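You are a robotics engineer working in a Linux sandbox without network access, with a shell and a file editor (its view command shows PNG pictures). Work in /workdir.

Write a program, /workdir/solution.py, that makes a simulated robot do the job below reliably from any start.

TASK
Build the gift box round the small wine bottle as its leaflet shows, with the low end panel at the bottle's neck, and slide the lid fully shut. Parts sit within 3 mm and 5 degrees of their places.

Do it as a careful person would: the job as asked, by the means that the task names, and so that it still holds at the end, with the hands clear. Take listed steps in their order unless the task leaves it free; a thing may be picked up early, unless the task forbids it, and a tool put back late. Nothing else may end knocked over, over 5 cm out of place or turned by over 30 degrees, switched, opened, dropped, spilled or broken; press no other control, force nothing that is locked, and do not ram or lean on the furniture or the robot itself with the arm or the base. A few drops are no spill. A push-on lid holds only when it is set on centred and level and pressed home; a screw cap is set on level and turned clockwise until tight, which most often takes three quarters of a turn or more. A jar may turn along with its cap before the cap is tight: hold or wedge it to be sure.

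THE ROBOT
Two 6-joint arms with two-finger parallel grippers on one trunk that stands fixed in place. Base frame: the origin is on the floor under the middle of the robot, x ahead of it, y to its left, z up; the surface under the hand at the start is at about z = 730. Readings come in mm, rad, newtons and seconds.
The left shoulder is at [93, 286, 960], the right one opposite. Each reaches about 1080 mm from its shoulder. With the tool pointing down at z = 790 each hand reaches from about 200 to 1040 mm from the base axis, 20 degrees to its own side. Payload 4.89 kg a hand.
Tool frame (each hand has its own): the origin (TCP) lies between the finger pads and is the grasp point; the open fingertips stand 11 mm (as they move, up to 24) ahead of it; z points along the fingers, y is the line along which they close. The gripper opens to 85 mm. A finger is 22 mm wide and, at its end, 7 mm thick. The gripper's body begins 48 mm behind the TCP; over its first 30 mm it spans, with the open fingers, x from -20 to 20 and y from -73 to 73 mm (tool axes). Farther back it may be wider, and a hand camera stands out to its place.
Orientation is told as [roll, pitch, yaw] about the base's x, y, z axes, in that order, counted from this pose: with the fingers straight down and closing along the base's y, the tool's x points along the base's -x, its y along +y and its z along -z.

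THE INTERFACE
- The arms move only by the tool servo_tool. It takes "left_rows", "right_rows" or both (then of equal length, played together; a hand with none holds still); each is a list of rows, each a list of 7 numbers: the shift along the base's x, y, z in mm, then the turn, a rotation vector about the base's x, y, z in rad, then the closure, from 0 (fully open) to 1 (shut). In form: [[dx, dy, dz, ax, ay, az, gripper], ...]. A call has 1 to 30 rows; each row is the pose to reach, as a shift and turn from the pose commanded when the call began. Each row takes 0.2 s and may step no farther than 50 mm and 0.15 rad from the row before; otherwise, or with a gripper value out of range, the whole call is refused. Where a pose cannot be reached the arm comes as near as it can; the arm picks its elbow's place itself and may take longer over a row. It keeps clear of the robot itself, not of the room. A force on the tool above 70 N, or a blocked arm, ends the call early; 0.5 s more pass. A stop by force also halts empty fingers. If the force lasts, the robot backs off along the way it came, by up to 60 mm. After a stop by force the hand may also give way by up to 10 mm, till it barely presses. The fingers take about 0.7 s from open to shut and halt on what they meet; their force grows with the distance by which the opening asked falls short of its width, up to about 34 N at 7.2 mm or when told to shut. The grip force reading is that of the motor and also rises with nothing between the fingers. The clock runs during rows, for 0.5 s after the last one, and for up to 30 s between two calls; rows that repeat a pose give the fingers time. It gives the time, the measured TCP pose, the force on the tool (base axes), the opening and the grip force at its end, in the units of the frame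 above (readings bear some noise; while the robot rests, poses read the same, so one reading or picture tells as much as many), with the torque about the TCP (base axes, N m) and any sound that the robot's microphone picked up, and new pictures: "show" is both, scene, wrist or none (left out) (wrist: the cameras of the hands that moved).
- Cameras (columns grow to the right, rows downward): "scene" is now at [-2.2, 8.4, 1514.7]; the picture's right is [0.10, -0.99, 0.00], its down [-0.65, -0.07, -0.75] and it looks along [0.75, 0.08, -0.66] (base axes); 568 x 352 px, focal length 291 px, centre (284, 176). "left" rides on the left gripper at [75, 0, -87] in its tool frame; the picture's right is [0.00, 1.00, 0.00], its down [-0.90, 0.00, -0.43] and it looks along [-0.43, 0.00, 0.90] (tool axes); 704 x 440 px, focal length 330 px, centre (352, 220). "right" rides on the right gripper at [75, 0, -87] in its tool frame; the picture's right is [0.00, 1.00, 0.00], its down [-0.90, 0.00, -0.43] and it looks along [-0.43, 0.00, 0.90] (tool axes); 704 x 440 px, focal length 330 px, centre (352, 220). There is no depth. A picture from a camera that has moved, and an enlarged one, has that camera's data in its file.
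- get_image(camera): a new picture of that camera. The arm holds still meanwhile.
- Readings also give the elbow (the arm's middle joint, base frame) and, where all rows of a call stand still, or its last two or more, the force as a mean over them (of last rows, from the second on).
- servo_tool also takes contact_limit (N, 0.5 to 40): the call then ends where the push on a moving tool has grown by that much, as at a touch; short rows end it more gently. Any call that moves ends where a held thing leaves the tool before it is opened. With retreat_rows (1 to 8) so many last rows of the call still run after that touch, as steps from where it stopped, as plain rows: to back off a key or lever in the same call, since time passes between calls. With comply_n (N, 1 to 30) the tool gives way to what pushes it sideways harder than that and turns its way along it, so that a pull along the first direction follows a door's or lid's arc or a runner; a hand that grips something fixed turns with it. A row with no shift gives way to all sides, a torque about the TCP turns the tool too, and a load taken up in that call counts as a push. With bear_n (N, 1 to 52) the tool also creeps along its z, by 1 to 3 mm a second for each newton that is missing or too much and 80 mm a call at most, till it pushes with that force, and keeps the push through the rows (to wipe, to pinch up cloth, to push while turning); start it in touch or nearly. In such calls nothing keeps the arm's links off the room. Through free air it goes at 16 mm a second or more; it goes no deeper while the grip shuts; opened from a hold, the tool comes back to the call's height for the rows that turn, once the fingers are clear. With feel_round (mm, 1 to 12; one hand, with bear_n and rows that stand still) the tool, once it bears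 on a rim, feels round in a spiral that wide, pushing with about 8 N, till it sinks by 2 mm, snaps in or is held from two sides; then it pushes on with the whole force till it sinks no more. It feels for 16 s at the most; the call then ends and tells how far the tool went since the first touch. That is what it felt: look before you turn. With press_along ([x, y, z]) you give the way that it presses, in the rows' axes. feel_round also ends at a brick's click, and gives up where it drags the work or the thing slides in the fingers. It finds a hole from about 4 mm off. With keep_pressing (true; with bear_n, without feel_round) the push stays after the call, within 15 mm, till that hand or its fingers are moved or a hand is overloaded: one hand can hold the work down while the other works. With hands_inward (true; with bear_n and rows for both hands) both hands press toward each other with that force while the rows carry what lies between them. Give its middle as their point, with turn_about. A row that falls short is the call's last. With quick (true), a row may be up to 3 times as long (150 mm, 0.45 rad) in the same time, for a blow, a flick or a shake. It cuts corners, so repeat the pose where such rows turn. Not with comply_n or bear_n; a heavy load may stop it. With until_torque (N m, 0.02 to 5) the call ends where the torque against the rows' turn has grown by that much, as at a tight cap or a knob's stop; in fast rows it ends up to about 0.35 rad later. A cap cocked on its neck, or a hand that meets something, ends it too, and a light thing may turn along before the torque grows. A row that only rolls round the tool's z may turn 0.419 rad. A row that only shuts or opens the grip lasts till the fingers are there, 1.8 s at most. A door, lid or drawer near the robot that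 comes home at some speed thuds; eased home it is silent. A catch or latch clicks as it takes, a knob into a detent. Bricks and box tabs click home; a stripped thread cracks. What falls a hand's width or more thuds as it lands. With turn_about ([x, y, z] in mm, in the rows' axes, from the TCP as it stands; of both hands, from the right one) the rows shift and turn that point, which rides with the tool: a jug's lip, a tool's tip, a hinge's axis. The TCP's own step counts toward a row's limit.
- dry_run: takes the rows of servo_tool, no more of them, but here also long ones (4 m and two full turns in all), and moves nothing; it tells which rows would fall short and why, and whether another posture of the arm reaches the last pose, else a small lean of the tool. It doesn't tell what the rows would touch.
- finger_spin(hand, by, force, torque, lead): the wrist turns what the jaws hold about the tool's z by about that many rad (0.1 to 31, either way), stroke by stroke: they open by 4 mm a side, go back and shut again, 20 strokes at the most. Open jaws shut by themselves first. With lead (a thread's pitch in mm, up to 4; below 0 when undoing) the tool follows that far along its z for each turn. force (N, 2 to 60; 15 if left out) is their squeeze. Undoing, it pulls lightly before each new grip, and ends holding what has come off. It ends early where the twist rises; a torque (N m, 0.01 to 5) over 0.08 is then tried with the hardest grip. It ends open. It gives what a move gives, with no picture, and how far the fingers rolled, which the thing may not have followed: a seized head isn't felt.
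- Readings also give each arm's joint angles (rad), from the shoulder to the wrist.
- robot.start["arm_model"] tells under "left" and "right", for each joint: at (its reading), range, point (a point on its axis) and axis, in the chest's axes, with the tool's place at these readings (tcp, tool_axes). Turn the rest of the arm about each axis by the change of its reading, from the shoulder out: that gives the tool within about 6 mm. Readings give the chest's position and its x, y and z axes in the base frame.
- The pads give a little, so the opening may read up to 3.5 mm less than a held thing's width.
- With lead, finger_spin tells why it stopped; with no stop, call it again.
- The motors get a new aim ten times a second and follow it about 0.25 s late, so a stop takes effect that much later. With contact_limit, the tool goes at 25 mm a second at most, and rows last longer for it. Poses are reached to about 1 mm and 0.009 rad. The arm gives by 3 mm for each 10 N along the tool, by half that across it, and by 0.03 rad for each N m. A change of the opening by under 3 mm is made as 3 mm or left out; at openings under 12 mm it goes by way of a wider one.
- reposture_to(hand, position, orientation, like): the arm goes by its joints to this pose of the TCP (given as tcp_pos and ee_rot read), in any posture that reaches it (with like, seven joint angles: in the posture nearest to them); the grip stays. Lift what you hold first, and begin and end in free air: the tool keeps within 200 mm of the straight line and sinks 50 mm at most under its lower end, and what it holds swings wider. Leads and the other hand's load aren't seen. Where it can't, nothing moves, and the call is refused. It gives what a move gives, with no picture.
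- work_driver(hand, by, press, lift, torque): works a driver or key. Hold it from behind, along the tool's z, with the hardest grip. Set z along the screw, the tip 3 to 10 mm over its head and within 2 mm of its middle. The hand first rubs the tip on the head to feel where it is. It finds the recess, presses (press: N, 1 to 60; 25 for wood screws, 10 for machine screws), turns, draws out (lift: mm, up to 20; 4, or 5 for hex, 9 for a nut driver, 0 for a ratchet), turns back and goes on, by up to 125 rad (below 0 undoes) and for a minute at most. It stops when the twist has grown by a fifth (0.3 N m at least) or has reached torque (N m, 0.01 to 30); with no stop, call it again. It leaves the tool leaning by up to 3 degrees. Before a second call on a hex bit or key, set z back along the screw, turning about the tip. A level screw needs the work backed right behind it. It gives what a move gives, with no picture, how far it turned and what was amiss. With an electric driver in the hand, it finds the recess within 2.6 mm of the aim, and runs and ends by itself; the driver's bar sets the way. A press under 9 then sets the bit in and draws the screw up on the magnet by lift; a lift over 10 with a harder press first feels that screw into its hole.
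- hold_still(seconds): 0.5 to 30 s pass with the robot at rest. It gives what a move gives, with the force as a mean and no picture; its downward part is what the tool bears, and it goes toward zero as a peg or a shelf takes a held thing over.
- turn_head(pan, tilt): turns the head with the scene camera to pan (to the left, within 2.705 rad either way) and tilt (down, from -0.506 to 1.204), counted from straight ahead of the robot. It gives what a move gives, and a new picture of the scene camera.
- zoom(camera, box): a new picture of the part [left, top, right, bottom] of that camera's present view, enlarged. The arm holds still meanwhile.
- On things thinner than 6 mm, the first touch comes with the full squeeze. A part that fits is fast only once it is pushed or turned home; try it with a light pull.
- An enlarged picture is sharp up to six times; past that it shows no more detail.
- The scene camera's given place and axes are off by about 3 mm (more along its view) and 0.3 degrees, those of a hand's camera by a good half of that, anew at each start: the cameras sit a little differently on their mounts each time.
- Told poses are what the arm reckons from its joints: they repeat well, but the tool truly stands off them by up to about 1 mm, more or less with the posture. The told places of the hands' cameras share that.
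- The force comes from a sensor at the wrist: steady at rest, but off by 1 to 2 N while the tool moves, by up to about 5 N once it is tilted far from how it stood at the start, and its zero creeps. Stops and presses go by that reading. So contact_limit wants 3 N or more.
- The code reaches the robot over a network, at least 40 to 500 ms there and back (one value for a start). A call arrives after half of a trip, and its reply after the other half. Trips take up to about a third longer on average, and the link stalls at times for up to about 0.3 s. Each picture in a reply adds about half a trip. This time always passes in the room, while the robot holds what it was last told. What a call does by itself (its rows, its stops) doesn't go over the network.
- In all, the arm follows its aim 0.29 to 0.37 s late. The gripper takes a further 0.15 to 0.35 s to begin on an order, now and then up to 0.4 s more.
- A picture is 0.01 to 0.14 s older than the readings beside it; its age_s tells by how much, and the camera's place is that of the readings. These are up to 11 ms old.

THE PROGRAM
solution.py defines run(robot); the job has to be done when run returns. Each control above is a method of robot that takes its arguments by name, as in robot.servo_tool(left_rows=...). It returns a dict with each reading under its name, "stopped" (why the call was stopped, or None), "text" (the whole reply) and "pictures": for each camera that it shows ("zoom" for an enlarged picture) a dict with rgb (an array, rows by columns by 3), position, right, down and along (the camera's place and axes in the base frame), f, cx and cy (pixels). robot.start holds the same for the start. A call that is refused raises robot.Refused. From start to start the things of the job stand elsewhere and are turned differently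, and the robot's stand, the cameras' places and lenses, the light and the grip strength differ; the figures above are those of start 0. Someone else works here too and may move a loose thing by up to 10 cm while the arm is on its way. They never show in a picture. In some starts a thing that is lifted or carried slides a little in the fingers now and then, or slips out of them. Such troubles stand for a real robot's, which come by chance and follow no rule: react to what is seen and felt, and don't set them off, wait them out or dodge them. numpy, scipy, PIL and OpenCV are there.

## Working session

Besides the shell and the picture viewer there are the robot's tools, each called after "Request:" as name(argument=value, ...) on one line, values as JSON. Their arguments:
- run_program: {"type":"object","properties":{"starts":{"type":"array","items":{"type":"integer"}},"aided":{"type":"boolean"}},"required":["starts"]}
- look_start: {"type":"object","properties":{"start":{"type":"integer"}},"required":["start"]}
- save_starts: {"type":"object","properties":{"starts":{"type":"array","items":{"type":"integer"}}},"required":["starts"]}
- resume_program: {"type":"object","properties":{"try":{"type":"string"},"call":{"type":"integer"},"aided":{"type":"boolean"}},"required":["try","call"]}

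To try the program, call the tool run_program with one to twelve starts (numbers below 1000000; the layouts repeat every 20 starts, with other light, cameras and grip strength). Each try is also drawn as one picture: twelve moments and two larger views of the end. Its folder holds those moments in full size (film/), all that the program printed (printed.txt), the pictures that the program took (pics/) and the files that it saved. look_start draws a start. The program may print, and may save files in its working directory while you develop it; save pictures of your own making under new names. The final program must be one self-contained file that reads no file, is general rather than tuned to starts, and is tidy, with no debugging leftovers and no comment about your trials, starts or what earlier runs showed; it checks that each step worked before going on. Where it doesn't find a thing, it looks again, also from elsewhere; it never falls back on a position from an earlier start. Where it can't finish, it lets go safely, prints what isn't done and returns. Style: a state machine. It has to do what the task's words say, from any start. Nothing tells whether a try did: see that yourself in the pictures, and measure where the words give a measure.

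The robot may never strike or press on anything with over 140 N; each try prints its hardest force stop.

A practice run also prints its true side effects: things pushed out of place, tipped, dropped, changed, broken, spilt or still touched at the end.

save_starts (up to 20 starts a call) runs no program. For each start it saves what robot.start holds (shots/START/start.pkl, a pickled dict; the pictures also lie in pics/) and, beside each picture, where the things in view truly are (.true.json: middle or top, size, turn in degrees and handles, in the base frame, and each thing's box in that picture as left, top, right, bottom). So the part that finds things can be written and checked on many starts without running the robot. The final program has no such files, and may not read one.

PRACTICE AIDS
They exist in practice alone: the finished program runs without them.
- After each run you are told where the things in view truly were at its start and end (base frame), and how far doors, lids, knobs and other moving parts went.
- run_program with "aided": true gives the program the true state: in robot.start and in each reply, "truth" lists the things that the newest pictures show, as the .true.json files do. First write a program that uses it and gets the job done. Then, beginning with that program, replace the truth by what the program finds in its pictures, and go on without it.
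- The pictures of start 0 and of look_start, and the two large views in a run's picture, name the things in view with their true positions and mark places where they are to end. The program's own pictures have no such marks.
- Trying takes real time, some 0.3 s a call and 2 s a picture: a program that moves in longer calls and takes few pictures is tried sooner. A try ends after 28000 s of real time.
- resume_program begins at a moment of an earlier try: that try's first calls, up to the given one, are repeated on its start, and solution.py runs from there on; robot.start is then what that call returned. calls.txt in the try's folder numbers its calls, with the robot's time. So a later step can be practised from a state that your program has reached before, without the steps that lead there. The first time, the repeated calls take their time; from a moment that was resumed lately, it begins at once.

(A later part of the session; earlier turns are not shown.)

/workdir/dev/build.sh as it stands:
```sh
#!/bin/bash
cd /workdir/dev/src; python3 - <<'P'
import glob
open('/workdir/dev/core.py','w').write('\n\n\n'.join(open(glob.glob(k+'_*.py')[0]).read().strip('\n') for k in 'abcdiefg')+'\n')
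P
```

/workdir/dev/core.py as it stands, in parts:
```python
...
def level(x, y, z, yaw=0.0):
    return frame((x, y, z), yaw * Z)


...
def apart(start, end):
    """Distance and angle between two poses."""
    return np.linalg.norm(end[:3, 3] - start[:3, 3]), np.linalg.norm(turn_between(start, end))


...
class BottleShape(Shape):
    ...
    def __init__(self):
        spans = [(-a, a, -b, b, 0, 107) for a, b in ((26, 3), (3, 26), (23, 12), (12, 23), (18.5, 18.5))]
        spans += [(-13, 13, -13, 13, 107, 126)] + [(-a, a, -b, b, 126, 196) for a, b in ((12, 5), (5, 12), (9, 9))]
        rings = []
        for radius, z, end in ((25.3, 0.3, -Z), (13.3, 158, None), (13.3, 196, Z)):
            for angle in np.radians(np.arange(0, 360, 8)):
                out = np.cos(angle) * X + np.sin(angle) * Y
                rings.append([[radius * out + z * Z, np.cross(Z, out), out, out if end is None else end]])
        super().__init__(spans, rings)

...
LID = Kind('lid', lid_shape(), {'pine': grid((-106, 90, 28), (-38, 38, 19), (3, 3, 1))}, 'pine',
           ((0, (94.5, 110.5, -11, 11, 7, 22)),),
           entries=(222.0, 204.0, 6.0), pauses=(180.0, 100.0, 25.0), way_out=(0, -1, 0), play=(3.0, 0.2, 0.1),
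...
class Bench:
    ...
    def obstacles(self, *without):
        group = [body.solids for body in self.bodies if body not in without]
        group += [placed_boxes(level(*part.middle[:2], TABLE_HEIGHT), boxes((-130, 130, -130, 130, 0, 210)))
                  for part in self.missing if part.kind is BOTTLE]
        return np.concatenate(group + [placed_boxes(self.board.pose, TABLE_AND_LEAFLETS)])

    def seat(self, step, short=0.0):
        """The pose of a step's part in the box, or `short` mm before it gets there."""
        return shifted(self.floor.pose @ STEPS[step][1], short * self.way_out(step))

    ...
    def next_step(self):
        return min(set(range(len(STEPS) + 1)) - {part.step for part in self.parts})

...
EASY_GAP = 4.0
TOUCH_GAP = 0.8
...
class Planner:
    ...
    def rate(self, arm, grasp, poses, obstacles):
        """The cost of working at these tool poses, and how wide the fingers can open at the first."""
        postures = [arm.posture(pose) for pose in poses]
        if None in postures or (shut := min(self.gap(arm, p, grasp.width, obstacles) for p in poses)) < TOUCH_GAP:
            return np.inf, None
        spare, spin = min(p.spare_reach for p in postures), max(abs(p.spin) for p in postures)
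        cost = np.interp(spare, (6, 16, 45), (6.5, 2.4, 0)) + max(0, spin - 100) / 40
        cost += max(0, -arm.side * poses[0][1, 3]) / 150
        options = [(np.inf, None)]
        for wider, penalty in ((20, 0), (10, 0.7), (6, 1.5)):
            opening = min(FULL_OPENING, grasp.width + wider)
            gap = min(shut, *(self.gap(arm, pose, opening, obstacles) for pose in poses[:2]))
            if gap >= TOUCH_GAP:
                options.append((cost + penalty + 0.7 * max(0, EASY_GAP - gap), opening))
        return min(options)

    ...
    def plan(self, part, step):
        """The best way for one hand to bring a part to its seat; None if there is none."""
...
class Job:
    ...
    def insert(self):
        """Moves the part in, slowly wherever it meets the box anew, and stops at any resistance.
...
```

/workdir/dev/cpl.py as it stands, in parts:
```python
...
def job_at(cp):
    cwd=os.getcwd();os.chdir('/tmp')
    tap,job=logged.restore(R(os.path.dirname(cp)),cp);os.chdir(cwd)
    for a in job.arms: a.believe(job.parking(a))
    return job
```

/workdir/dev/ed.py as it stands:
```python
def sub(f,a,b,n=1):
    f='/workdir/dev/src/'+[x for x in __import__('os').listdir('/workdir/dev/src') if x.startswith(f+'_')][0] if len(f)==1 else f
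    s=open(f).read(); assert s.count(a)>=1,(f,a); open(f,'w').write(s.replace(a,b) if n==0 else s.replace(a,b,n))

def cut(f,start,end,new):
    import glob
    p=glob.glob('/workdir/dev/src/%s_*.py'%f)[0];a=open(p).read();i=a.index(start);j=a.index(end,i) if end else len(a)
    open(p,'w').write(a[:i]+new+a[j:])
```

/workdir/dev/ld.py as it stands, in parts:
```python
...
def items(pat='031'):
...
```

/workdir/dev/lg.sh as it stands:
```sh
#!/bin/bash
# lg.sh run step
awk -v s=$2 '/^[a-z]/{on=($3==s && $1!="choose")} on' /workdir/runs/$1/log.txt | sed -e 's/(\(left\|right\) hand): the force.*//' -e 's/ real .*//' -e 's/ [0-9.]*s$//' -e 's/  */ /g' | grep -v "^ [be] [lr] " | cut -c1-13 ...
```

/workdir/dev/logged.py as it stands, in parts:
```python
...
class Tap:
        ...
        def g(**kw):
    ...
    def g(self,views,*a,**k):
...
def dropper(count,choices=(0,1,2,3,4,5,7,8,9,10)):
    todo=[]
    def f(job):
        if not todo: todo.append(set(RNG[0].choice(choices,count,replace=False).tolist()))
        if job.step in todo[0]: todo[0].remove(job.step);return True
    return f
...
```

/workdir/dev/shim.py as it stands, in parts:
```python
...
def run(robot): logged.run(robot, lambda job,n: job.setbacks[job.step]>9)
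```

View /tmp/a.png

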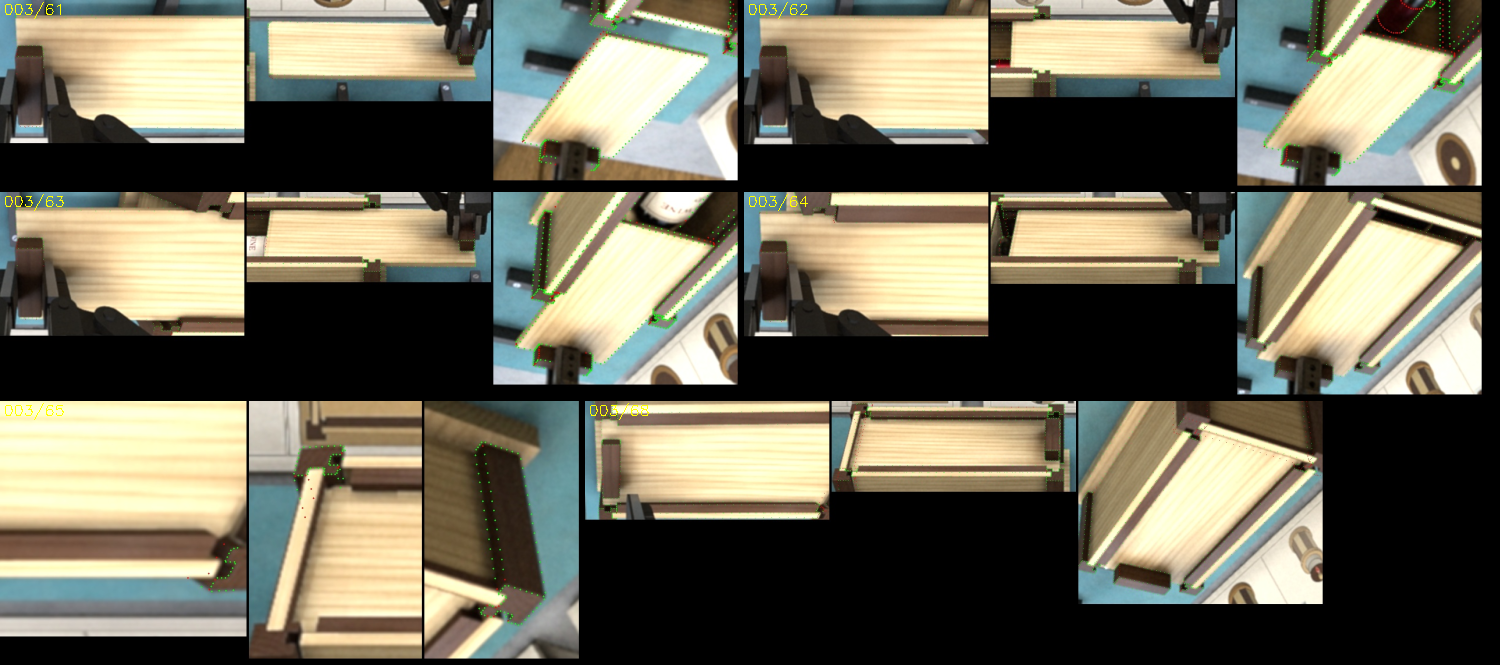

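```bash
cd /workdir/dev; for d in ../runs/03[46]*; do echo $(basename $d) $(grep -m1 'plan lid' $d/log.txt | cut -c13-80) '|' $(grep -m1 -A3 'approach step 11' $d/log.txt | grep -o 'loose d \[[^]]*\]') $(grep -m1 -A1 'grip step 11' $d/log.txt | tail -1 | cut -c7-60) '|' $(awk '/^release step 11/{print p; exit} /^     f/{p=$0}' $d/log.txt | cut -c7-60) $(awk '/^inspect step 11/{on=1} on&&/seated/{print; exit}' $d/log.txt | grep -o 'd \[[^]]*\]'); done
```

```text
034_start120 right cost 1.0 [102.5 -2. 29.3] [ 0. 0.1 -1. ] w 16.0 36.0 True | loose d [-0.3 -0.1 0.3] [ 812.5 -268.8 787.9] [-0.6 -0.2 0.9] [ 1. -3. 1.] | [831.7 12.1 851.1] [-0.6 -0.6 2.1] [ 3. -8. 6.] d [-0.1 -0.3 -0.3]
034_start121 right cost 0.1 [102.5 0. 29.5] [ 0. -0. -1.] w 16.0 36.0 True | loose d [ 1. -0.5 -0.6] [ 715.2 -269. 786.7] [ 0.1 -0.1 1.1] [1. 0. 1.] | [735.9 11.7 850.6] [ 0.3 -1.1 0.6] [18. 0. 1.] d [ 0.2 -0.5 -0.2]
034_start122 | |
034_start123 right cost 0.1 [102.5 0. 29.5] [ 0. -0. -1.] w 16.0 36.0 True | loose d [ 1.1 -0.5 -0.8] [ 715.7 -269.2 786.8] [0.9 0.4 1.8] [-7. 14. 2.] | [736.5 12.6 851. ] [ 0.7 0.1 -0.6] [-4. 12. -3.] d [ 0.1 -0. -0.3]
034_start124 right cost 0.0 [102.5 0. 29.5] [ 0. -0. -1.] w 16.0 36.0 True | loose d [ 0.7 -0.4 -0.5] [ 765.5 -369.8 787.4] [-0.4 0. 2.5] [ 0. -6. 2.] | [784.4 -88. 851.4] [-0.6 -0.2 0.1] [ 1. -9. 1.] d [-0.3 -0.1 -0.3]
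034_start125 | |
034_start126 right cost 0.0 [102.5 0. 29.5] [ 0. -0. -1.] w 16.0 36.0 True | loose d [ 0.7 -0.3 -0.5] [ 764.9 -469.1 787.6] [0.2 0.2 1.5] [-3. 5. -1.] | [ 785. -188. 851.1] [ 0.4 -0.3 0. ] [10. 5. -1.] d [-0.1 -0.4 -0.3]
034_start127 right cost 1.6 [102.5 -2. 29.3] [ 0. 0.1 -1. ] w 16.0 36.0 True | loose d [ 0.9 -0.8 -0.5] [ 863.2 -320.4 786.8] [-0.9 -1.2 2.3] [ 3. -5. 2.] | [884. -39.6 852.4] [0. 0.1 0. ] [10. -5. -2.] d [ 0.1 -0.4 -0.3]
034_start128 right cost 0.0 [102.5 0. 29.5] [ 0. -0. -1.] w 16.0 36.0 True | loose d [-0.2 0. 0.6] [ 765.3 -319.6 788.7] [-0.2 -0.5 -0.1] [ 7. -3. 1.] | [785.4 -39. 851.2] [-0.1 -0.6 0.6] [10. -1. -1.] d [ 0. -0.6 -0.3]
034_start129 right cost 0.0 [102.5 0. 29.5] [ 0. -0. -1.] w 16.0 36.0 True | loose d [-0. -0.5 -0. ] [ 765.6 -369.1 787. ] [0.2 1.3 0.7] [-19. 2. 4.] | [785.5 -88.6 850.9] [ 1.7 -0.2 0.2] [-6. 21. 2.] d [-0.4 -0.1 -0.2]
034_start130 right cost 0.9 [102.5 -2. 29.3] [ 0. 0.1 -1. ] w 16.0 36.0 True | loose d [ 1.5 -0.5 -0.7] [ 863. -368.9 787.4] [ 0.3 -2. 1.2] [30. 6. 4.] | [882. -87.2 852.3] [ 1.1 -1.4 -2.3] [13. 12. 4.] d [-0.4 0.2 -0.2]
034_start131 right cost 0.0 [102.5 0. 29.5] [ 0. -0. -1.] w 16.0 36.0 True | loose d [ 0.3 -0.6 -0.3] [ 665.2 -318.7 787.5] [-0.3 -0.1 0.8] [ 0. -6. 1.] | [685.7 -38.8 851.2] [-0.6 0.3 0.1] [-11. -13. 0.] d [ 0.2 -0.4 -0.3]
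036_start31417 right cost 0.0 [102.5 0. 29.5] [ 0. -0. -1.] w 16.0 36.0 True | loose d [ 1. -0.7 -0.6] [ 765.6 -418.4 787.4] [-0.1 -0.4 0.6] [ 5. -2. 0.] | [ 784.7 -137.2 850.6] [-0.5 -0.8 0.2] [ 11. -12. d [-0.2 -0.2 -0.3]
036_start500018 right cost 0.0 [102.5 0. 29.5] [ 0. -0. -1.] w 16.0 36.0 True | loose d [ 0.6 -0.5 -0.3] [ 765.5 -468.9 787. ] [ 0.4 -0.4 0.1] [6. 8. 2.] | [ 785.6 -187.8 850.6] [ 0.5 -0.5 0.1] [ 1. 4. -1.] d [-0.1 0.3 -0.2]
036_start7000 right cost 1.0 [102.5 -2. 29.3] [ 0. 0.1 -1. ] w 16.0 36.0 True | loose d [ 0.8 -0.9 -0.4] [ 813.6 -269. 787.4] [ 0.1 -1.3 2.7] [4. 6. 2.] | [834.2 11.5 853.3] [-0.3 -0.6 -0.1] [5. 0. 4.] d [-0.2 -0.2 -0.3]
036_start7001 right cost 0.1 [102.5 0. 29.5] [ 0. -0. -1.] w 16.0 36.0 True | loose d [-0.8 -0.7 0.3] [ 716.6 -268.7 787.5] [1.2 0.7 3.1] [-15. 3. 0.] | [736.2 11. 853. ] [1.4 0.8 0. ] [-12. 19. -3.] d [ 0.1 -0.4 -0.3]
036_start7003 right cost 0.1 [102.5 0. 29.5] [ 0. -0. -1.] w 16.0 36.0 True | loose d [ 0.5 -0.5 -0.5] [ 715.1 -269.1 787.4] [-1. -0.7 2.8] [12. -8. 3.] | [735.2 11.2 851.4] [-1.3 -2.2 3.6] [ 8. -15. 10.] d [-0.1 4.4 -0.1]
036_start7004 right cost 0.0 [102.5 0. 29.5] [ 0. -0. -1.] w 16.0 36.0 True | loose d [ 0.7 -0.7 -0.5] [ 765.9 -368.1 786.7] [-0.2 -0.5 0.9] [ 3. -2. 1.] | [785.2 -87. 852.2] [ 0.4 -0.3 -1.2] [-8. 4. -1.] d [-0.2 0.2 -0.3]
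036_start7006 right cost 0.0 [102.5 0. 29.5] [ 0. -0. -1.] w 16.0 36.0 True | loose d [ 0.7 -0.6 -0.5] [ 764.5 -469.3 786.9] [-0.1 -0.2 -0.1] [ 1. -4. 1.] | [ 785.5 -189. 850.7] [-0.1 0. -1.1] [-8. -4. 1.] d [-0. -0.3 -0.2]
036_start7008 right cost 0.0 [102.5 0. 29.5] [ 0. -0. -1.] w 16.0 36.0 True | loose d [-0. 0.1 0.1] [ 763.7 -318.3 787.8] [ 0.6 -0.3 0.5] [4. 8. 3.] | [784.1 -37.6 850.1] [0.8 0. 0.2] [-2. 11. 3.] d [ 0. -0.2 -0.3]
036_start7009 right cost 0.0 [102.5 0. 29.5] [ 0. -0. -1.] w 16.0 36.0 True | loose d [ 0.5 -0.6 -0.3] [ 765.6 -368.3 786.7] [0.4 0. 0.6] [ 0. 7. -1.] | [785.9 -87.8 850.6] [-0.3 -0.4 -0.1] [ 3. -6. 2.] d [-0.3 -0.2 -0.2]
036_start7011 right cost 0.0 [102.5 0. 29.5] [ 0. -0. -1.] w 16.0 36.0 True | loose d [ 0.9 -0.5 -0.3] [ 665.1 -320.4 787.4] [0. 0. 0.3] [ 1. -1. 1.] | [687. -39.2 850.4] [-0.2 -0.3 -0.6] [ 6. -6. -1.] d [ 0.2 -0.4 -0.4]
036_start860010 right cost 0.9 [102.5 -2. 29.3] [ 0. 0.1 -1. ] w 16.0 36.0 True | loose d [0.5 0. 0.2] [ 864.4 -369.6 788.4] [-0.2 -0.3 2.1] [ 5. -10. | [886. -86.3 853.4] [-0.4 -0.9 -1.2] [ 9. -5. 4.] d [-0.1 0.2 -0.3]
036_start999987 right cost 1.5 [102.5 -2. 29.3] [ 0. 0.1 -1. ] w 16.0 36.0 True | loose d [-0.1 -0.1 0.3] [ 862.7 -319. 787.8] [ 0.1 -0.7 -0.3] [10. 1. 4.] | [882.4 -36.9 851.5] [ 0. -1.3 -0.7] [15. -3. 3.] d [-0. -0.3 -0.3]
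```

```bash
cd /workdir/dev; for r in 036_start7006 036_start7011 036_start31417; do echo == $r; grep -A1 'choose step 2' ../runs/$r/log.txt | grep plan | tail -1; bash lg.sh $r 3 | awk '/^align/{on=1} on' | grep -v '^recover\|^align\|^insert' | sed 's/ sup .* at / /' | cut -c1-90| head -50; done
```

```text
== 036_start7006
   plan corner post right cost 0.5 [ 0.   0.  72.9] [ 0. -0. -1.] w 18.0 38.0 True 
 24 box d [ 0.6 0.6 -0.6] [ 0. -0. 0.1] [786.6 -80.3 749.3]
 25 held d [-0.1 -0. 0.4] [-0.1 -0.2 0.2] [ 733.8 -188.2 820.3]
 f [ 733.2 -188.5 857.3] [ 0. 0.2 -0.6] [-5. -2. 0.]
 ! 125 stopped in row 14 
 f [ 733.2 -188.6 833.9] [-0.8 0.4 0. ] [-6. 2. 0.]
 ! 127 stopped in row 5 
 f [ 733.1 -188.6 833.7] [-0.5 0.2 -0.3] [-5. 1. -1.]
 SETBACK the corner post sticks 6 mm before its seat
 f [ 733.9 -189.3 855.8] [ 0.1 0.7 -1.1] [-11. 0. -3.]
 25 box d [-0.4 0.3 0.2] [-0. 0. 0.] [786.3 -80. 749.4]
 26 held d [-0. 0.1 0.1] [-0.1 -0. 0.1] [ 735.2 -189. 818.1]
 f [ 733.2 -187.5 855.7] [ 0. 0.5 -0.8] [-10. -2. -2.]
 ! 134 stopped in row 13 
 f [ 733.5 -188.4 833.9] [-0.2 0.2 0. ] [-11. -8. 0.]
 ! 136 stopped in row 4 
 f [ 734. -188.1 833.7] [ 0.1 -0.3 0. ] [-13. -5. 0.]
 SETBACK the corner post sticks 6 mm before its seat
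 f [ 733.1 -187.1 855.6] [-0.3 0.1 -1. ] [-2. -5. -2.]
 26 box d [0.1 0.3 0.1] [-0. -0. -0.2] [786.4 -79.8 749.5]
 27 held d [ 0. -0.1 0. ] [-0.1 0. 0.1] [ 734.2 -186.8 818.1]
 f [ 732.9 -189.3 856.6] [-0.3 0.3 -0.2] [-7. -5. -1.]
 ! 143 stopped in row 14 
 f [ 732.6 -188.4 834. ] [0.2 0.6 0.2] [-4. 0. 1.]
 ! 145 stopped in row 5 
 f [ 732.8 -188.8 834. ] [0.6 1.3 0.2] [-4. 4. 0.]
 SETBACK the corner post sticks 6 mm before its seat
 f [ 732.6 -189. 856. ] [ 0.5 0.1 -0.6] [-2. 6. -2.]
 27 box d [-0.1 0.1 -0.1] [-0. 0. 0.] [786.3 -79.7 749.4]
 28 held d [0. 0.1 0.1] [0. 0.1 0. ] [ 734.2 -188.4 818.5]
 f [ 733.8 -189.1 856. ] [-0.1 0. -0.6] [-3. -1. -3.]
 ! 152 stopped in row 12 
 f [ 733.7 -189. 834.2] [-0.1 0. 0.5] [0. 4. 1.]
 ! 154 stopped in row 5 
 f [ 733.6 -188.9 834.1] [0.1 0.2 0.2] [0. 5. 2.]
 SETBACK the corner post sticks 6 mm before its seat
 f [ 733.6 -188.9 856.2] [ 0.2 0. -1.1] [-1. 2. -2.]
 28 box d [0.1 0.2 0. ] [-0. 0. 0.] [786.5 -79.5 749.4]
 29 held d [ 0. 0. -0.] [0. 0. 0.1] [ 734.6 -188. 818.6]
 f [ 732.4 -187.7 856. ] [ 0.5 0.5 -0.8] [-9. 6. -1.]
 f [ 732.8 -187.9 828.2] [ 0.5 -0.2 1.2] [2. 6. 1.]
 short 0.2
release step 3 call 161 t 288
inspect step 3 call 163 t 292
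 29 box d [-0.2 -0.5 -0.2] [-0. 0. -0.] [786.3 -80. 749.3]
 30 seated d [-0.4 -0. 0.2] [-0.2 -0.1 0.2] [ 733.6 -188. 790.5]
== 036_start7011
   plan corner post right cost 0.4 [ 0.   0.  72.9] [ 0. -0. -1.] w 18.0 38.0 True 
 24 box d [ 0.5 -0.1 -0.8] [-0. 0.1 0. ] [686.3 69. 748.6]
 25 held d [ 0.3 -0.7 0.4] [-0.1 -0.2 0.1] [633.8 -40.4 819.4]
 f [633.7 -38.9 856.5] [ 0. -0.6 -0.4] [ 8. -1. 1.]
 ! 122 stopped in row 13 
 f [633.3 -38.4 833.2] [ 0.5 -0.2 0.9] [10. 6. 1.]
 ! 124 stopped in row 5 
 f [633.4 -38.4 833.1] [0.8 0.3 0. ] [7. 9. 1.]
 SETBACK the corner post sticks 6 mm before its seat
 f [633.1 -39.2 854.9] [-0.2 -0.1 -0.7] [ 1. -2. 1.]
 25 box d [-0.4 -0.1 0.5] [0. 0. 0.] [686.2 69.1 748.7]
 26 held d [-0.1 -0.1 0.2] [0. 0.1 0. ] [634. -39.4 817.2]
 f [633.2 -37.2 856. ] [ 0.3 0.2 -0.5] [-2. 5. 1.]
 ! 131 stopped in row 13 
 f [633.8 -38. 833.3] [ 0.3 -0.5 -0.6] [-6. 2. 3.]
 ! 133 stopped in row 5 
 f [633.9 -38.1 833.1] [ 0. 0.1 -0.2] [0. 1. 2.]
 SETBACK the corner post sticks 6 mm before its seat
 f [633.5 -37.3 855. ] [ 0.4 0. -0.8] [1. 5. 0.]
 26 box d [ 0.1 -0.3 0.3] [-0. 0. -0.] [686.4 69. 748.8]
 27 held d [-0. -0.3 0.2] [-0.4 0. 0.1] [634.2 -37.9 817.3]
 f [633.3 -39.7 855. ] [ 0.2 0.1 -0.7] [-1. 3. 1.]
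 ! 140 stopped in row 13 
 f [633.3 -38.9 833.3] [0.4 0.1 0.3] [8. 4. 1.]
 ! 142 stopped in row 5 
 f [633.4 -39. 833. ] [ 0.3 0.4 -0.2] [8. 1. 1.]
 SETBACK the corner post sticks 6 mm before its seat
 f [633.5 -39.7 855. ] [ 0.5 0. -0.6] [0. 6. 1.]
 27 box d [-0.2 -0.2 0. ] [-0. 0. 0.] [686.3 68.9 748.7]
 28 held d [ 0. 0.1 -0. ] [ 0. 0. -0.] [634.3 -39.9 817.4]
 f [634.5 -38.8 855. ] [ 0.6 0. -0.3] [-2. 8. 0.]
 ! 149 stopped in row 13 
 f [634.3 -38.5 833. ] [0.3 0. 0. ] [2. 9. 1.]
 f [634.1 -38.6 827.6] [0.2 0.3 2.3] [-5. 3. 2.]
 short 0.5
release step 3 call 151 t 298
inspect step 3 call 153 t 302
 28 box d [ 0.1 -0.1 0.1] [-0. 0. 0.1] [686.4 68.8 748.8]
 29 seated d [0.1 0.4 0. ] [-0.2 0.1 -0. ] [634.5 -38.9 789.8]
== 036_start31417
   plan corner post right cost 0.4 [ 0.   0.  72.9] [ 0. -0. -1.] w 18.0 38.0 True 
 33 box d [0. 0.3 0. ] [ 0. -0. -0.] [785.4 -30. 749. ]
 34 held d [-0.1 0.4 0.2] [ 0.2 -0.2 0.1] [ 732.9 -137.6 819.6]
 f [ 733.4 -137.7 858.2] [-0.1 0.1 0.2] [-2. -2. 2.]
 ! 158 stopped in row 14 
 f [ 733.1 -137.7 833.9] [-0.2 -0.1 1.5] [0. 4. 1.]
 ! 160 stopped in row 5 
 f [ 733.1 -137.7 833.9] [ 0.1 -0.1 1.7] [-1. 5. 1.]
 SETBACK the corner post sticks 6 mm before its seat
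 f [ 732.8 -137.9 855.6] [-0.2 0.2 0.4] [-5. -3. -1.]
 34 box d [-0. -0.2 -0.1] [-0. 0. -0.] [785.5 -30.2 748.9]
 35 held d [-0.1 0.1 0.1] [0. 0. 0.1] [ 733.4 -138.1 817.3]
 f [ 733. -137.1 856.3] [-0.1 -0.3 0.3] [ 4. -2. -3.]
 ! 167 stopped in row 13 
 f [ 733.4 -137.8 834.2] [-0.5 -0.6 1.8] [-4. -6. 4.]
 ! 169 stopped in row 6 
 f [ 733.5 -137.8 834.3] [-0.3 -0.6 1.4] [-10. -5. 2.]
 SETBACK the corner post sticks 7 mm before its seat
 f [ 733. -136.6 856.3] [-0.2 0. -0.3] [ 1. -3. -2.]
 35 box d [-0. 0.5 0.2] [ 0. 0. -0.1] [785.5 -29.7 749. ]
 36 held d [-0. 0. 0.1] [-0.1 0. -0. ] [ 733.5 -136.5 818.1]
 f [ 733.1 -138.6 857.3] [-0.4 -0.2 0.1] [ 4. -5. 0.]
 ! 176 stopped in row 14 
 f [ 733.1 -138.3 834.2] [-0.1 0.9 1.8] [ 4. -1. 1.]
 ! 178 stopped in row 5 
 f [ 733.2 -138.3 834.2] [-0.2 0.9 1.5] [ 2. -3. 1.]
 SETBACK the corner post sticks 6 mm before its seat
 f [ 732.6 -139.4 856.2] [-0.2 -0.3 -0.1] [ 3. -3. -2.]
 36 box d [-0. -0.1 0.1] [0. 0. 0.] [785.5 -29.8 749. ]
 37 held d [-0. 0. -0.] [-0. 0. -0.] [ 733. -139.5 818.2]
 f [ 733.8 -137.4 856.2] [-0.3 -0.1 0. ] [ 1. -4. 0.]
 ! 185 stopped in row 13 
 f [ 733.9 -137.3 834.6] [-0.3 -0.3 1.5] [1. 2. 1.]
 ! 187 stopped in row 5 
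 f [ 733.8 -137.4 834.5] [ 0. -0.4 1.3] [1. 1. 1.]
 SETBACK the corner post sticks 6 mm before its seat
 f [ 733.7 -137.5 856.3] [ 0.1 -0.4 0. ] [4. 1. 0.]
 37 box d [ 0.1 -0.3 0. ] [-0. 0. 0.] [785.6 -30.1 749.1]
 38 held d [-0. -0. -0.] [-0. -0. 0.] [ 734.2 -137.4 818.5]
 f [ 731.5 -137.6 856. ] [ 0. -0.1 0.6] [2. 2. 1.]
 f [ 732.2 -137.5 828.3] [-0.5 -0.1 1.6] [ 2. -6. 0.]
 short 0.1
release step 3 call 194 t 452
inspect step 3 call 196 t 457
 38 box d [-0.3 0.2 -0.2] [-0. 0. -0.1] [785.4 -29.8 749. ]
 39 seated d [-0.1 0. 0.1] [0.1 0. 0.1] [ 732.8 -137.6 790.1]
```

```bash
cd /workdir/dev; cat cpl.py; cat t20.py; ls ../runs/036_start7003/*.pkl | grep cp | tr '\n' ' '
```

```text
from replay import *
import logged,time
class R:
    Refused=Exception
    def __init__(s,run): s.start=pickle.load(open(run+'/start.pkl','rb'))
def job_at(cp):
    cwd=os.getcwd();os.chdir('/tmp')
    tap,job=logged.restore(R(os.path.dirname(cp)),cp);os.chdir(cwd)
    for a in job.arms: a.believe(job.parking(a))
    return job
from dd import *
import cpl,time,sys
from multiprocessing import Pool
C=list(cases());R=pickle.load(open('/workdir/dev/dropped.pkl','rb'))
def setup(k):
    views,b,a=get(C[k]);kind=KINDS[a[0]];p=Part(kind,R[k][1])
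    job=Job(cpl.R(os.path.dirname(C[k])));job.bench=b;job.planner=Planner(b,job.arms)
    for x in job.arms: x.believe(job.parking(x))
    steps=[s for s,(kd,_) in enumerate(STEPS) if kd is kind];step=steps[k%len(steps)]
    b.parts.append(p)
    for s in range(step):
        q=next((q for q in b.parts if q.kind is STEPS[s][0] and q.step is None and q is not p),None)
        if q is None: q=Part(STEPS[s][0],np.eye(4));b.parts.append(q)
        q.step,q.pose=s,b.seat(s)
    job.step=step
    return job,p,step
def one(k):
    job,p,step=setup(k);b=job.bench;t=time.time()
    pl=job.planner.plan(p,step) or job.planner.plan_fetch(p,step)
    ob=b.obstacles(p)
    anyg=pl or any(job.planner.rate_pick(arm,g,p.pose@level(0,0,0,tw),ob)[0]<np.inf for _,tw,g in job.planner.picks(p) for arm in job.arms)
    rel=inverse(b.board.pose)@p.pose
    return f"{k:2d} {p.kind.name[:9]} s{step} K{b.board.pose[0,3]:.0f} {placed(rel,p.shape.middle).round().astype(int)} z{rel[:3,2]} "+(f"{'direct' if pl.direct else 'fetch'} {pl.cost:.1f}" if pl else f'NONE any={bool(anyg)}')+f' {time.time()-t:.0f}s'
if __name__=='__main__':
    for r in Pool(2).imap(one,[int(a) for a in sys.argv[1:]] or range(len(C))): print(r,flush=True)
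../runs/036_start7003/cp110.pkl ../runs/036_start7003/cp129.pkl ../runs/036_start7003/cp149.pkl ../runs/036_start7003/cp175.pkl ../runs/036_start7003/cp195.pkl ../runs/036_start7003/cp230.pkl ../runs/036_start7003/cp24.pkl ../runs/036_start7003/cp262.pkl ../runs/036_start7003/cp294.pkl ../runs/036_start7003/cp326.pkl ../runs/036_start7003/cp330.pkl ../runs/036_start7003/cp366.pkl ../runs/036_start7003/cp372.pkl ../runs/036_start7003/cp376.pkl ../runs/036_start7003/cp39.pkl ../runs/036_start7003/cp399.pkl ../runs/036_start7003/cp416.pkl ../runs/036_start7003/cp422.pkl ../runs/036_start7003/cp426.pkl ../runs/036_start7003/cp442.pkl ../runs/036_start7003/cp448.pkl ../runs/036_start7003/cp452.pkl ../runs/036_start7003/cp472.pkl ../runs/036_start7003/cp55.pkl ../runs/036_start7003/cp72.pkl ../runs/036_start7003/cp91.pkl 
```

```bash
cd /workdir/dev; export OMP_NUM_THREADS=1; cat > t35.py <<'E'
from dd import *
import cpl,sys,glob,re
from multiprocessing import Pool
def one(run):
    out={}
    for cp in sorted(glob.glob(run+'/cp*.pkl'),key=lambda s:int(s.split('/cp')[1][:-4])):
        job=cpl.job_at(cp);b=job.bench;P=job.planner;step=b.next_step()
        if b.missing or b.doubted or step in out or step==12: continue
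        kind=STEPS[step][0]
        parts=[p for p in b.parts if p.kind is kind and p.step is None]
        plans=[p for p in (P.plan(q,step) for q in parts) if p]
        if not plans: out[step]='-';continue
        pl=min(plans,key=lambda plan: plan.cost + apart(plan.part.pose, b.floor.pose)[0] / 20)
        ob=b.obstacles(pl.part);g=pl.grasp
        t=pl.part.pose@level(0,0,0,pl.twin)@g.pose;s=b.seat(step)@g.pose
        out[step]='%.1f/%.1f'%(min(P.gap(pl.arm,t,w,ob) for w in (g.width,pl.opening)),min(P.gap(pl.arm,s,w,ob) for w in (g.width,min(85,g.width+10))))
    return run[-6:]+' '+' '.join(f'{k}:{v}' for k,v in out.items() if k>3)
for r in Pool(2).imap(one,sorted(glob.glob('/workdir/runs/036*'))+['/workdir/runs/034_start123','/workdir/runs/034_start131']): print(r,flush=True)
E
time python3 t35.py
```

```text
t31417 4:8.4/2.3 5:4.7/5.0 6:15.6/23.0 7:15.0/8.5 8:38.0/8.5 9:36.0/3.0 10:26.4/3.3 11:5.5/6.3
500018 4:- 5:6.0/5.5 6:16.6/23.0 7:14.9/8.5 8:38.0/8.5 9:36.0/3.0 10:19.1/3.9 11:5.5/6.3
rt7000 4:3.9/3.4 5:6.0/5.5 6:51.1/15.8 7:15.0/8.5 8:38.0/8.5 9:36.0/3.0 10:29.0/4.1 11:4.1/4.9
rt7001 4:4.0/8.3 5:6.0/5.5 6:49.1/15.8 7:15.0/8.5 8:38.0/8.5 9:36.0/3.0 10:26.0/1.9 11:5.5/6.3
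rt7003 4:10.0/2.3 5:6.0/5.5 6:40.0/15.8 7:15.0/8.5 8:38.0/8.5 9:36.0/3.0 10:26.0/1.9 11:5.5/6.3
rt7004 4:10.0/2.3 5:6.0/5.5 6:40.6/15.8 7:15.0/8.5 8:38.0/8.5 9:36.0/3.0 10:27.6/4.2 11:5.5/6.3
rt7006 4:- 5:6.0/5.5 6:45.4/12.3 7:14.9/8.5 8:38.0/8.5 9:36.0/3.0 10:19.1/3.9 11:5.5/6.3
rt7008 4:3.1/5.3 5:6.0/5.5 6:44.1/15.8 7:15.0/8.5 8:38.0/8.5 9:36.0/3.0 10:29.0/4.9 11:5.5/6.3
rt7009 4:10.0/2.3 5:6.0/5.5 6:43.1/15.8 7:15.0/8.5 8:38.0/8.5 9:36.0/3.0 10:27.6/4.2 11:5.5/6.3
rt7011 4:- 5:6.0/5.5 6:43.5/15.8 7:15.0/8.5 8:38.0/8.5 9:36.0/3.0 10:29.0/4.9 11:5.5/6.3
860010 4:3.5/6.9 5:4.7/5.0 6:45.7/12.3 7:4.9/8.0 8:38.0/8.5 9:36.0/3.0 10:18.8/3.4 11:4.1/4.9
999987 4:6.7/3.9 5:5.5/5.8 6:43.8/12.3 7:10.7/8.0 8:38.0/8.5 9:36.0/3.0 10:25.2/2.2 11:4.1/4.9
art123 4:10.0/2.3 5:6.0/5.5 6:40.0/15.8 7:15.0/8.5 8:38.0/8.5 9:36.0/3.0 10:26.0/1.9 11:5.5/6.3
art131 4:- 5:6.0/5.5 6:41.1/15.8 7:15.0/8.5 8:38.0/8.5 9:36.0/3.0 10:29.0/4.9 11:5.5/6.3
real	1m7.184s
user	2m4.477s
sys	0m1.064s
```

```bash
cd /workdir/dev; export OMP_NUM_THREADS=1; python3 - <<'E'
from ed import *
sub('b',"""        spans += [(-13, 13, -13, 13, 107, 126)] + [(-a, a, -b, b, 126, 196) for a, b in ((12, 5), (5, 12), (9, 9))]
""","""        spans += [(-13, 13, -13, 13, 107, 126)]
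        spans += [(-a, a, -b, b, 126, 196) for a, b in ((13.3, 3), (3, 13.3), (11.5, 7), (7, 11.5))]
""")
sub('f',"cost + penalty + 0.7 * max(0, EASY_GAP - gap)","cost + penalty + np.interp(gap, (TOUCH_GAP, 2.3, EASY_GAP), (3.5, 1.2, 0))")
sub('b',"((0, (94.5, 110.5, -11, 11, 7, 22)),)","((0, (94.5, 110.5, -11, 11, 9, 24)),)")
E
bash build.sh; awk 'length>120' core.py; python3 t35.py | cut -c1-7,50-
```

```text
t31417  8:38.0/8.5 9:36.0/3.0 10:26.4/2.5 11:7.5/8.3
500018 0/8.5 9:36.0/3.0 10:19.1/3.9 11:7.5/8.3
rt7000  8:38.0/8.5 9:36.0/3.0 10:29.0/4.1 11:6.1/6.9
rt7001  8:38.0/8.5 9:36.0/3.0 10:29.0/3.6 11:7.5/8.3
rt7003 5 8:38.0/8.5 9:36.0/3.0 10:29.0/3.6 11:7.5/8.3
rt7004 5 8:38.0/8.5 9:36.0/3.0 10:27.6/3.2 11:7.5/8.3
rt7006 0/8.5 9:36.0/3.0 10:19.1/3.9 11:7.5/8.3
rt7008  8:38.0/8.5 9:36.0/3.0 10:29.0/3.6 11:7.5/8.3
rt7009 5 8:38.0/8.5 9:36.0/3.0 10:27.6/3.2 11:7.5/8.3
rt7011 0/8.5 9:36.0/3.0 10:29.0/3.6 11:7.5/8.3
860010 8:38.0/8.5 9:36.0/3.0 10:18.8/3.4 11:6.1/6.9
999987  8:38.0/8.5 9:36.0/3.0 10:28.0/4.8 11:6.1/6.9
art123 5 8:38.0/8.5 9:36.0/3.0 10:29.0/3.6 11:7.5/8.3
art131 0/8.5 9:36.0/3.0 10:29.0/3.6 11:7.5/8.3
```

```bash
cd /workdir; grep -n "13.3, 3\|np.interp(gap\|94.5, 110.5" dev/core.py; cat > solution.py <<'E'
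import sys; sys.path.insert(0,'/workdir/dev'); import logged
def run(robot): logged.run(robot, lambda job,n: job.setbacks[job.step]>9, cp='/workdir/runs/036_start7003/cp294.pkl')
E
```

```text
244:        spans += [(-a, a, -b, b, 126, 196) for a, b in ((13.3, 3), (3, 13.3), (11.5, 7), (7, 11.5))]
389:           ((0, (94.5, 110.5, -11, 11, 9, 24)),),
1500:                options.append((cost + penalty + np.interp(gap, (TOUCH_GAP, 2.3, EASY_GAP), (3.5, 1.2, 0)), opening))
```

Request:
resume_program(try="036_start7003", call=294)

```text
start 7003: the program ran to its end; ended at 671 s after 70 calls; force stops 0; side effects: none; picture: runs/037_start7003/film.png
truly, at the start (base frame, mm): grooved walnut corner post middle [605.0, -95.0, 790.0], turned 0.0 degrees; grooved walnut corner post middle [605.0, -145.0, 790.0], turned -90.0 degrees; grooved walnut corner post middle [605.0, -195.0, 790.0], turned -90.0 degrees; grooved walnut corner post middle [605.0, -245.0, 790.0], turned -180.0 degrees; railed side panel middle [736.0, 420.0, 785.0], turned -90.0 degrees; railed side panel middle [791.0, 420.0, 785.0], turned -90.0 degrees; tall end panel middle [675.0, 356.0, 785.0], turned -90.0 degrees; low end panel middle [675.0, 484.0, 779.0], turned -90.0 degrees; bottle neck cradle middle [620.0, 356.0, 766.0], turned -90.0 degrees; bottle foot cradle middle [568.0, 161.0, 756.0], turned -30.0 degrees; small wine bottle middle [804.0, -204.0, 840.0], turned -6.0 degrees; small sliding lid middle [715.0, -166.0, 769.0], turned -90.0 degrees; teal kit board middle [720.0, 120.0, 748.0], turned -90.0 degrees; mortised gift box floor middle [735.0, 120.0, 749.0], turned -90.0 degrees
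truly, at the end (base frame, mm): grooved walnut corner post middle [787.0, 228.0, 790.0], turned -180.0 degrees; grooved walnut corner post middle [787.0, 12.0, 790.0], turned 90.0 degrees; grooved walnut corner post middle [683.0, 227.0, 790.0], turned -90.0 degrees; grooved walnut corner post middle [683.0, 11.0, 790.0], turned 0.0 degrees; railed side panel middle [782.0, 120.0, 794.0], turned 90.0 degrees; railed side panel middle [688.0, 119.0, 794.0], turned -90.0 degrees; tall end panel middle [735.0, 228.0, 794.0], turned 0.0 degrees; low end panel middle [735.0, 11.0, 788.0], turned -180.0 degrees; bottle neck cradle middle [735.0, 48.0, 767.0], turned 0.0 degrees; bottle foot cradle middle [735.0, 180.0, 762.0], turned -180.0 degrees; small wine bottle middle [735.0, 119.0, 788.0], turned -180.0 degrees; small sliding lid middle [735.0, 114.0, 831.0], turned -90.0 degrees
The gift box is built and its lid is shut.
setbacks [0, 0, 0, 0, 0, 0, 0, 0, 0, 0, 0, 0, 0] real 228
```

```bash
cd /workdir; bash dev/lg.sh 037_start7003 11 | grep -v '^align\|^insert' | cut -c1-100 | head -32; cat > solution.py <<'E'
import sys; sys.path.insert(0,'/workdir/dev'); import logged
def run(robot): logged.run(robot, lambda job,n: job.setbacks[job.step]>12, drops=logged.dropper(2,(3,5,6,7,8,9,10,11)))
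E
```

```text
approach step 11 call 328 t 607
 6 loose d [ 0.8 -0.6 -0.7] [-0.1 -0.3 -0.1] sup [0.73, 0.97] 0.87 at [ 715.9 -167.6 768.1]
grip step 11 call 331 t 611
 f [ 715.2 -268.9 788.2] [-0.2 -0.6 0.6] [ 8. -3. 1.]
 opening 16.0
lift step 11 call 333 t 617
 f [ 715. -269. 818.4] [-0.7 -0.7 -1.2] [ 5. -11. 0.]
carry step 11 call 334 t 619
 6 box d [ 1.3 -0.9 -0.5] [-0. -0.1 -0. ] sup [0.0, 0.98, 1.0] 0.9 at [736.6 118.8 748.6]
 7 held d [-0.2 -0.2 -0.2] [-0.1 0.2 -0.1] sup [0.85, 0.92, 0.84] 0.87 at [ 734.5 -130.8 831.4]
 f [ 734.4 -233.5 851.2] [-0.4 -0.5 -0.7] [ 4. -6. 1.]
lay_nose step 11 call 339 t 626
 f [ 735.1 -196.6 855.5] [-0.7 -1.2 -0.8] [ 13. -10. 2.]
 f [ 735.4 -196.7 849.8] [-0.5 -1. 0.9] [ 33. -14. 1.]
 f [ 735.4 -168.1 849.4] [-0.3 -1.2 1.1] [26. -9. -1.]
 short 178.9
 7 box d [ 0. 0.6 -0. ] [0. 0.1 0.1] sup [0.3, 1.0, 1.0] 0.9 at [735.3 118.9 748.6]
 8 held d [0. 0. 0.9] [ 0.4 -0. -0. ] sup [0.87, 0.95, 0.75] 0.84 at [735.2 -66.9 830.1]
 f [ 735.6 -168.3 851.5] [-0.7 -0.2 -0.7] [ 1. -12. 0.]
 f [735.3 -88.5 851. ] [-0.7 -0.9 0.2] [ 14. -16. -3.]
 short 99.5
 8 box d [ 0. -0.2 0.4] [-0. -0.1 -0. ] sup [0.8, 1.0, 1.0] 0.9 at [735. 118.2 749.3]
 9 held d [-0.1 -0. 0.4] [ 0.1 0.1 -0. ] sup [0.84, 0.96, 0.84] 0.88 at [735. 12.9 831.4]
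 f [735.3 -88.6 851.1] [-0.4 -0.9 0.5] [13. -7. 0.]
 f [735.9 -13.4 851.7] [-0.5 -0.5 0.2] [ 6. -10. -1.]
 short 24.2
 9 box d [-0. -0.4 -0.3] [-0. 0. -0.] sup [1.0, 1.0, 1.0] 0.93 at [734.9 117.8 749.1]
 10 held d [-0.4 0. 0. ] [-0.1 -0. 0.2] sup [0.84, 0.86, 0.85] 0.85 at [734.9 87.8 831.5]
 11 old 1 d [-1. 0.1 0.2] [-0.2 -1.7 -0. ] 0.41
 f [736. -13.5 851.7] [-0.4 -0.4 0.3] [ 6. -8. 2.]
 f [735.7 10.9 851.5] [-0.8 -1. 0.4] [ 15. -13. 1.]
 short -0.5
```

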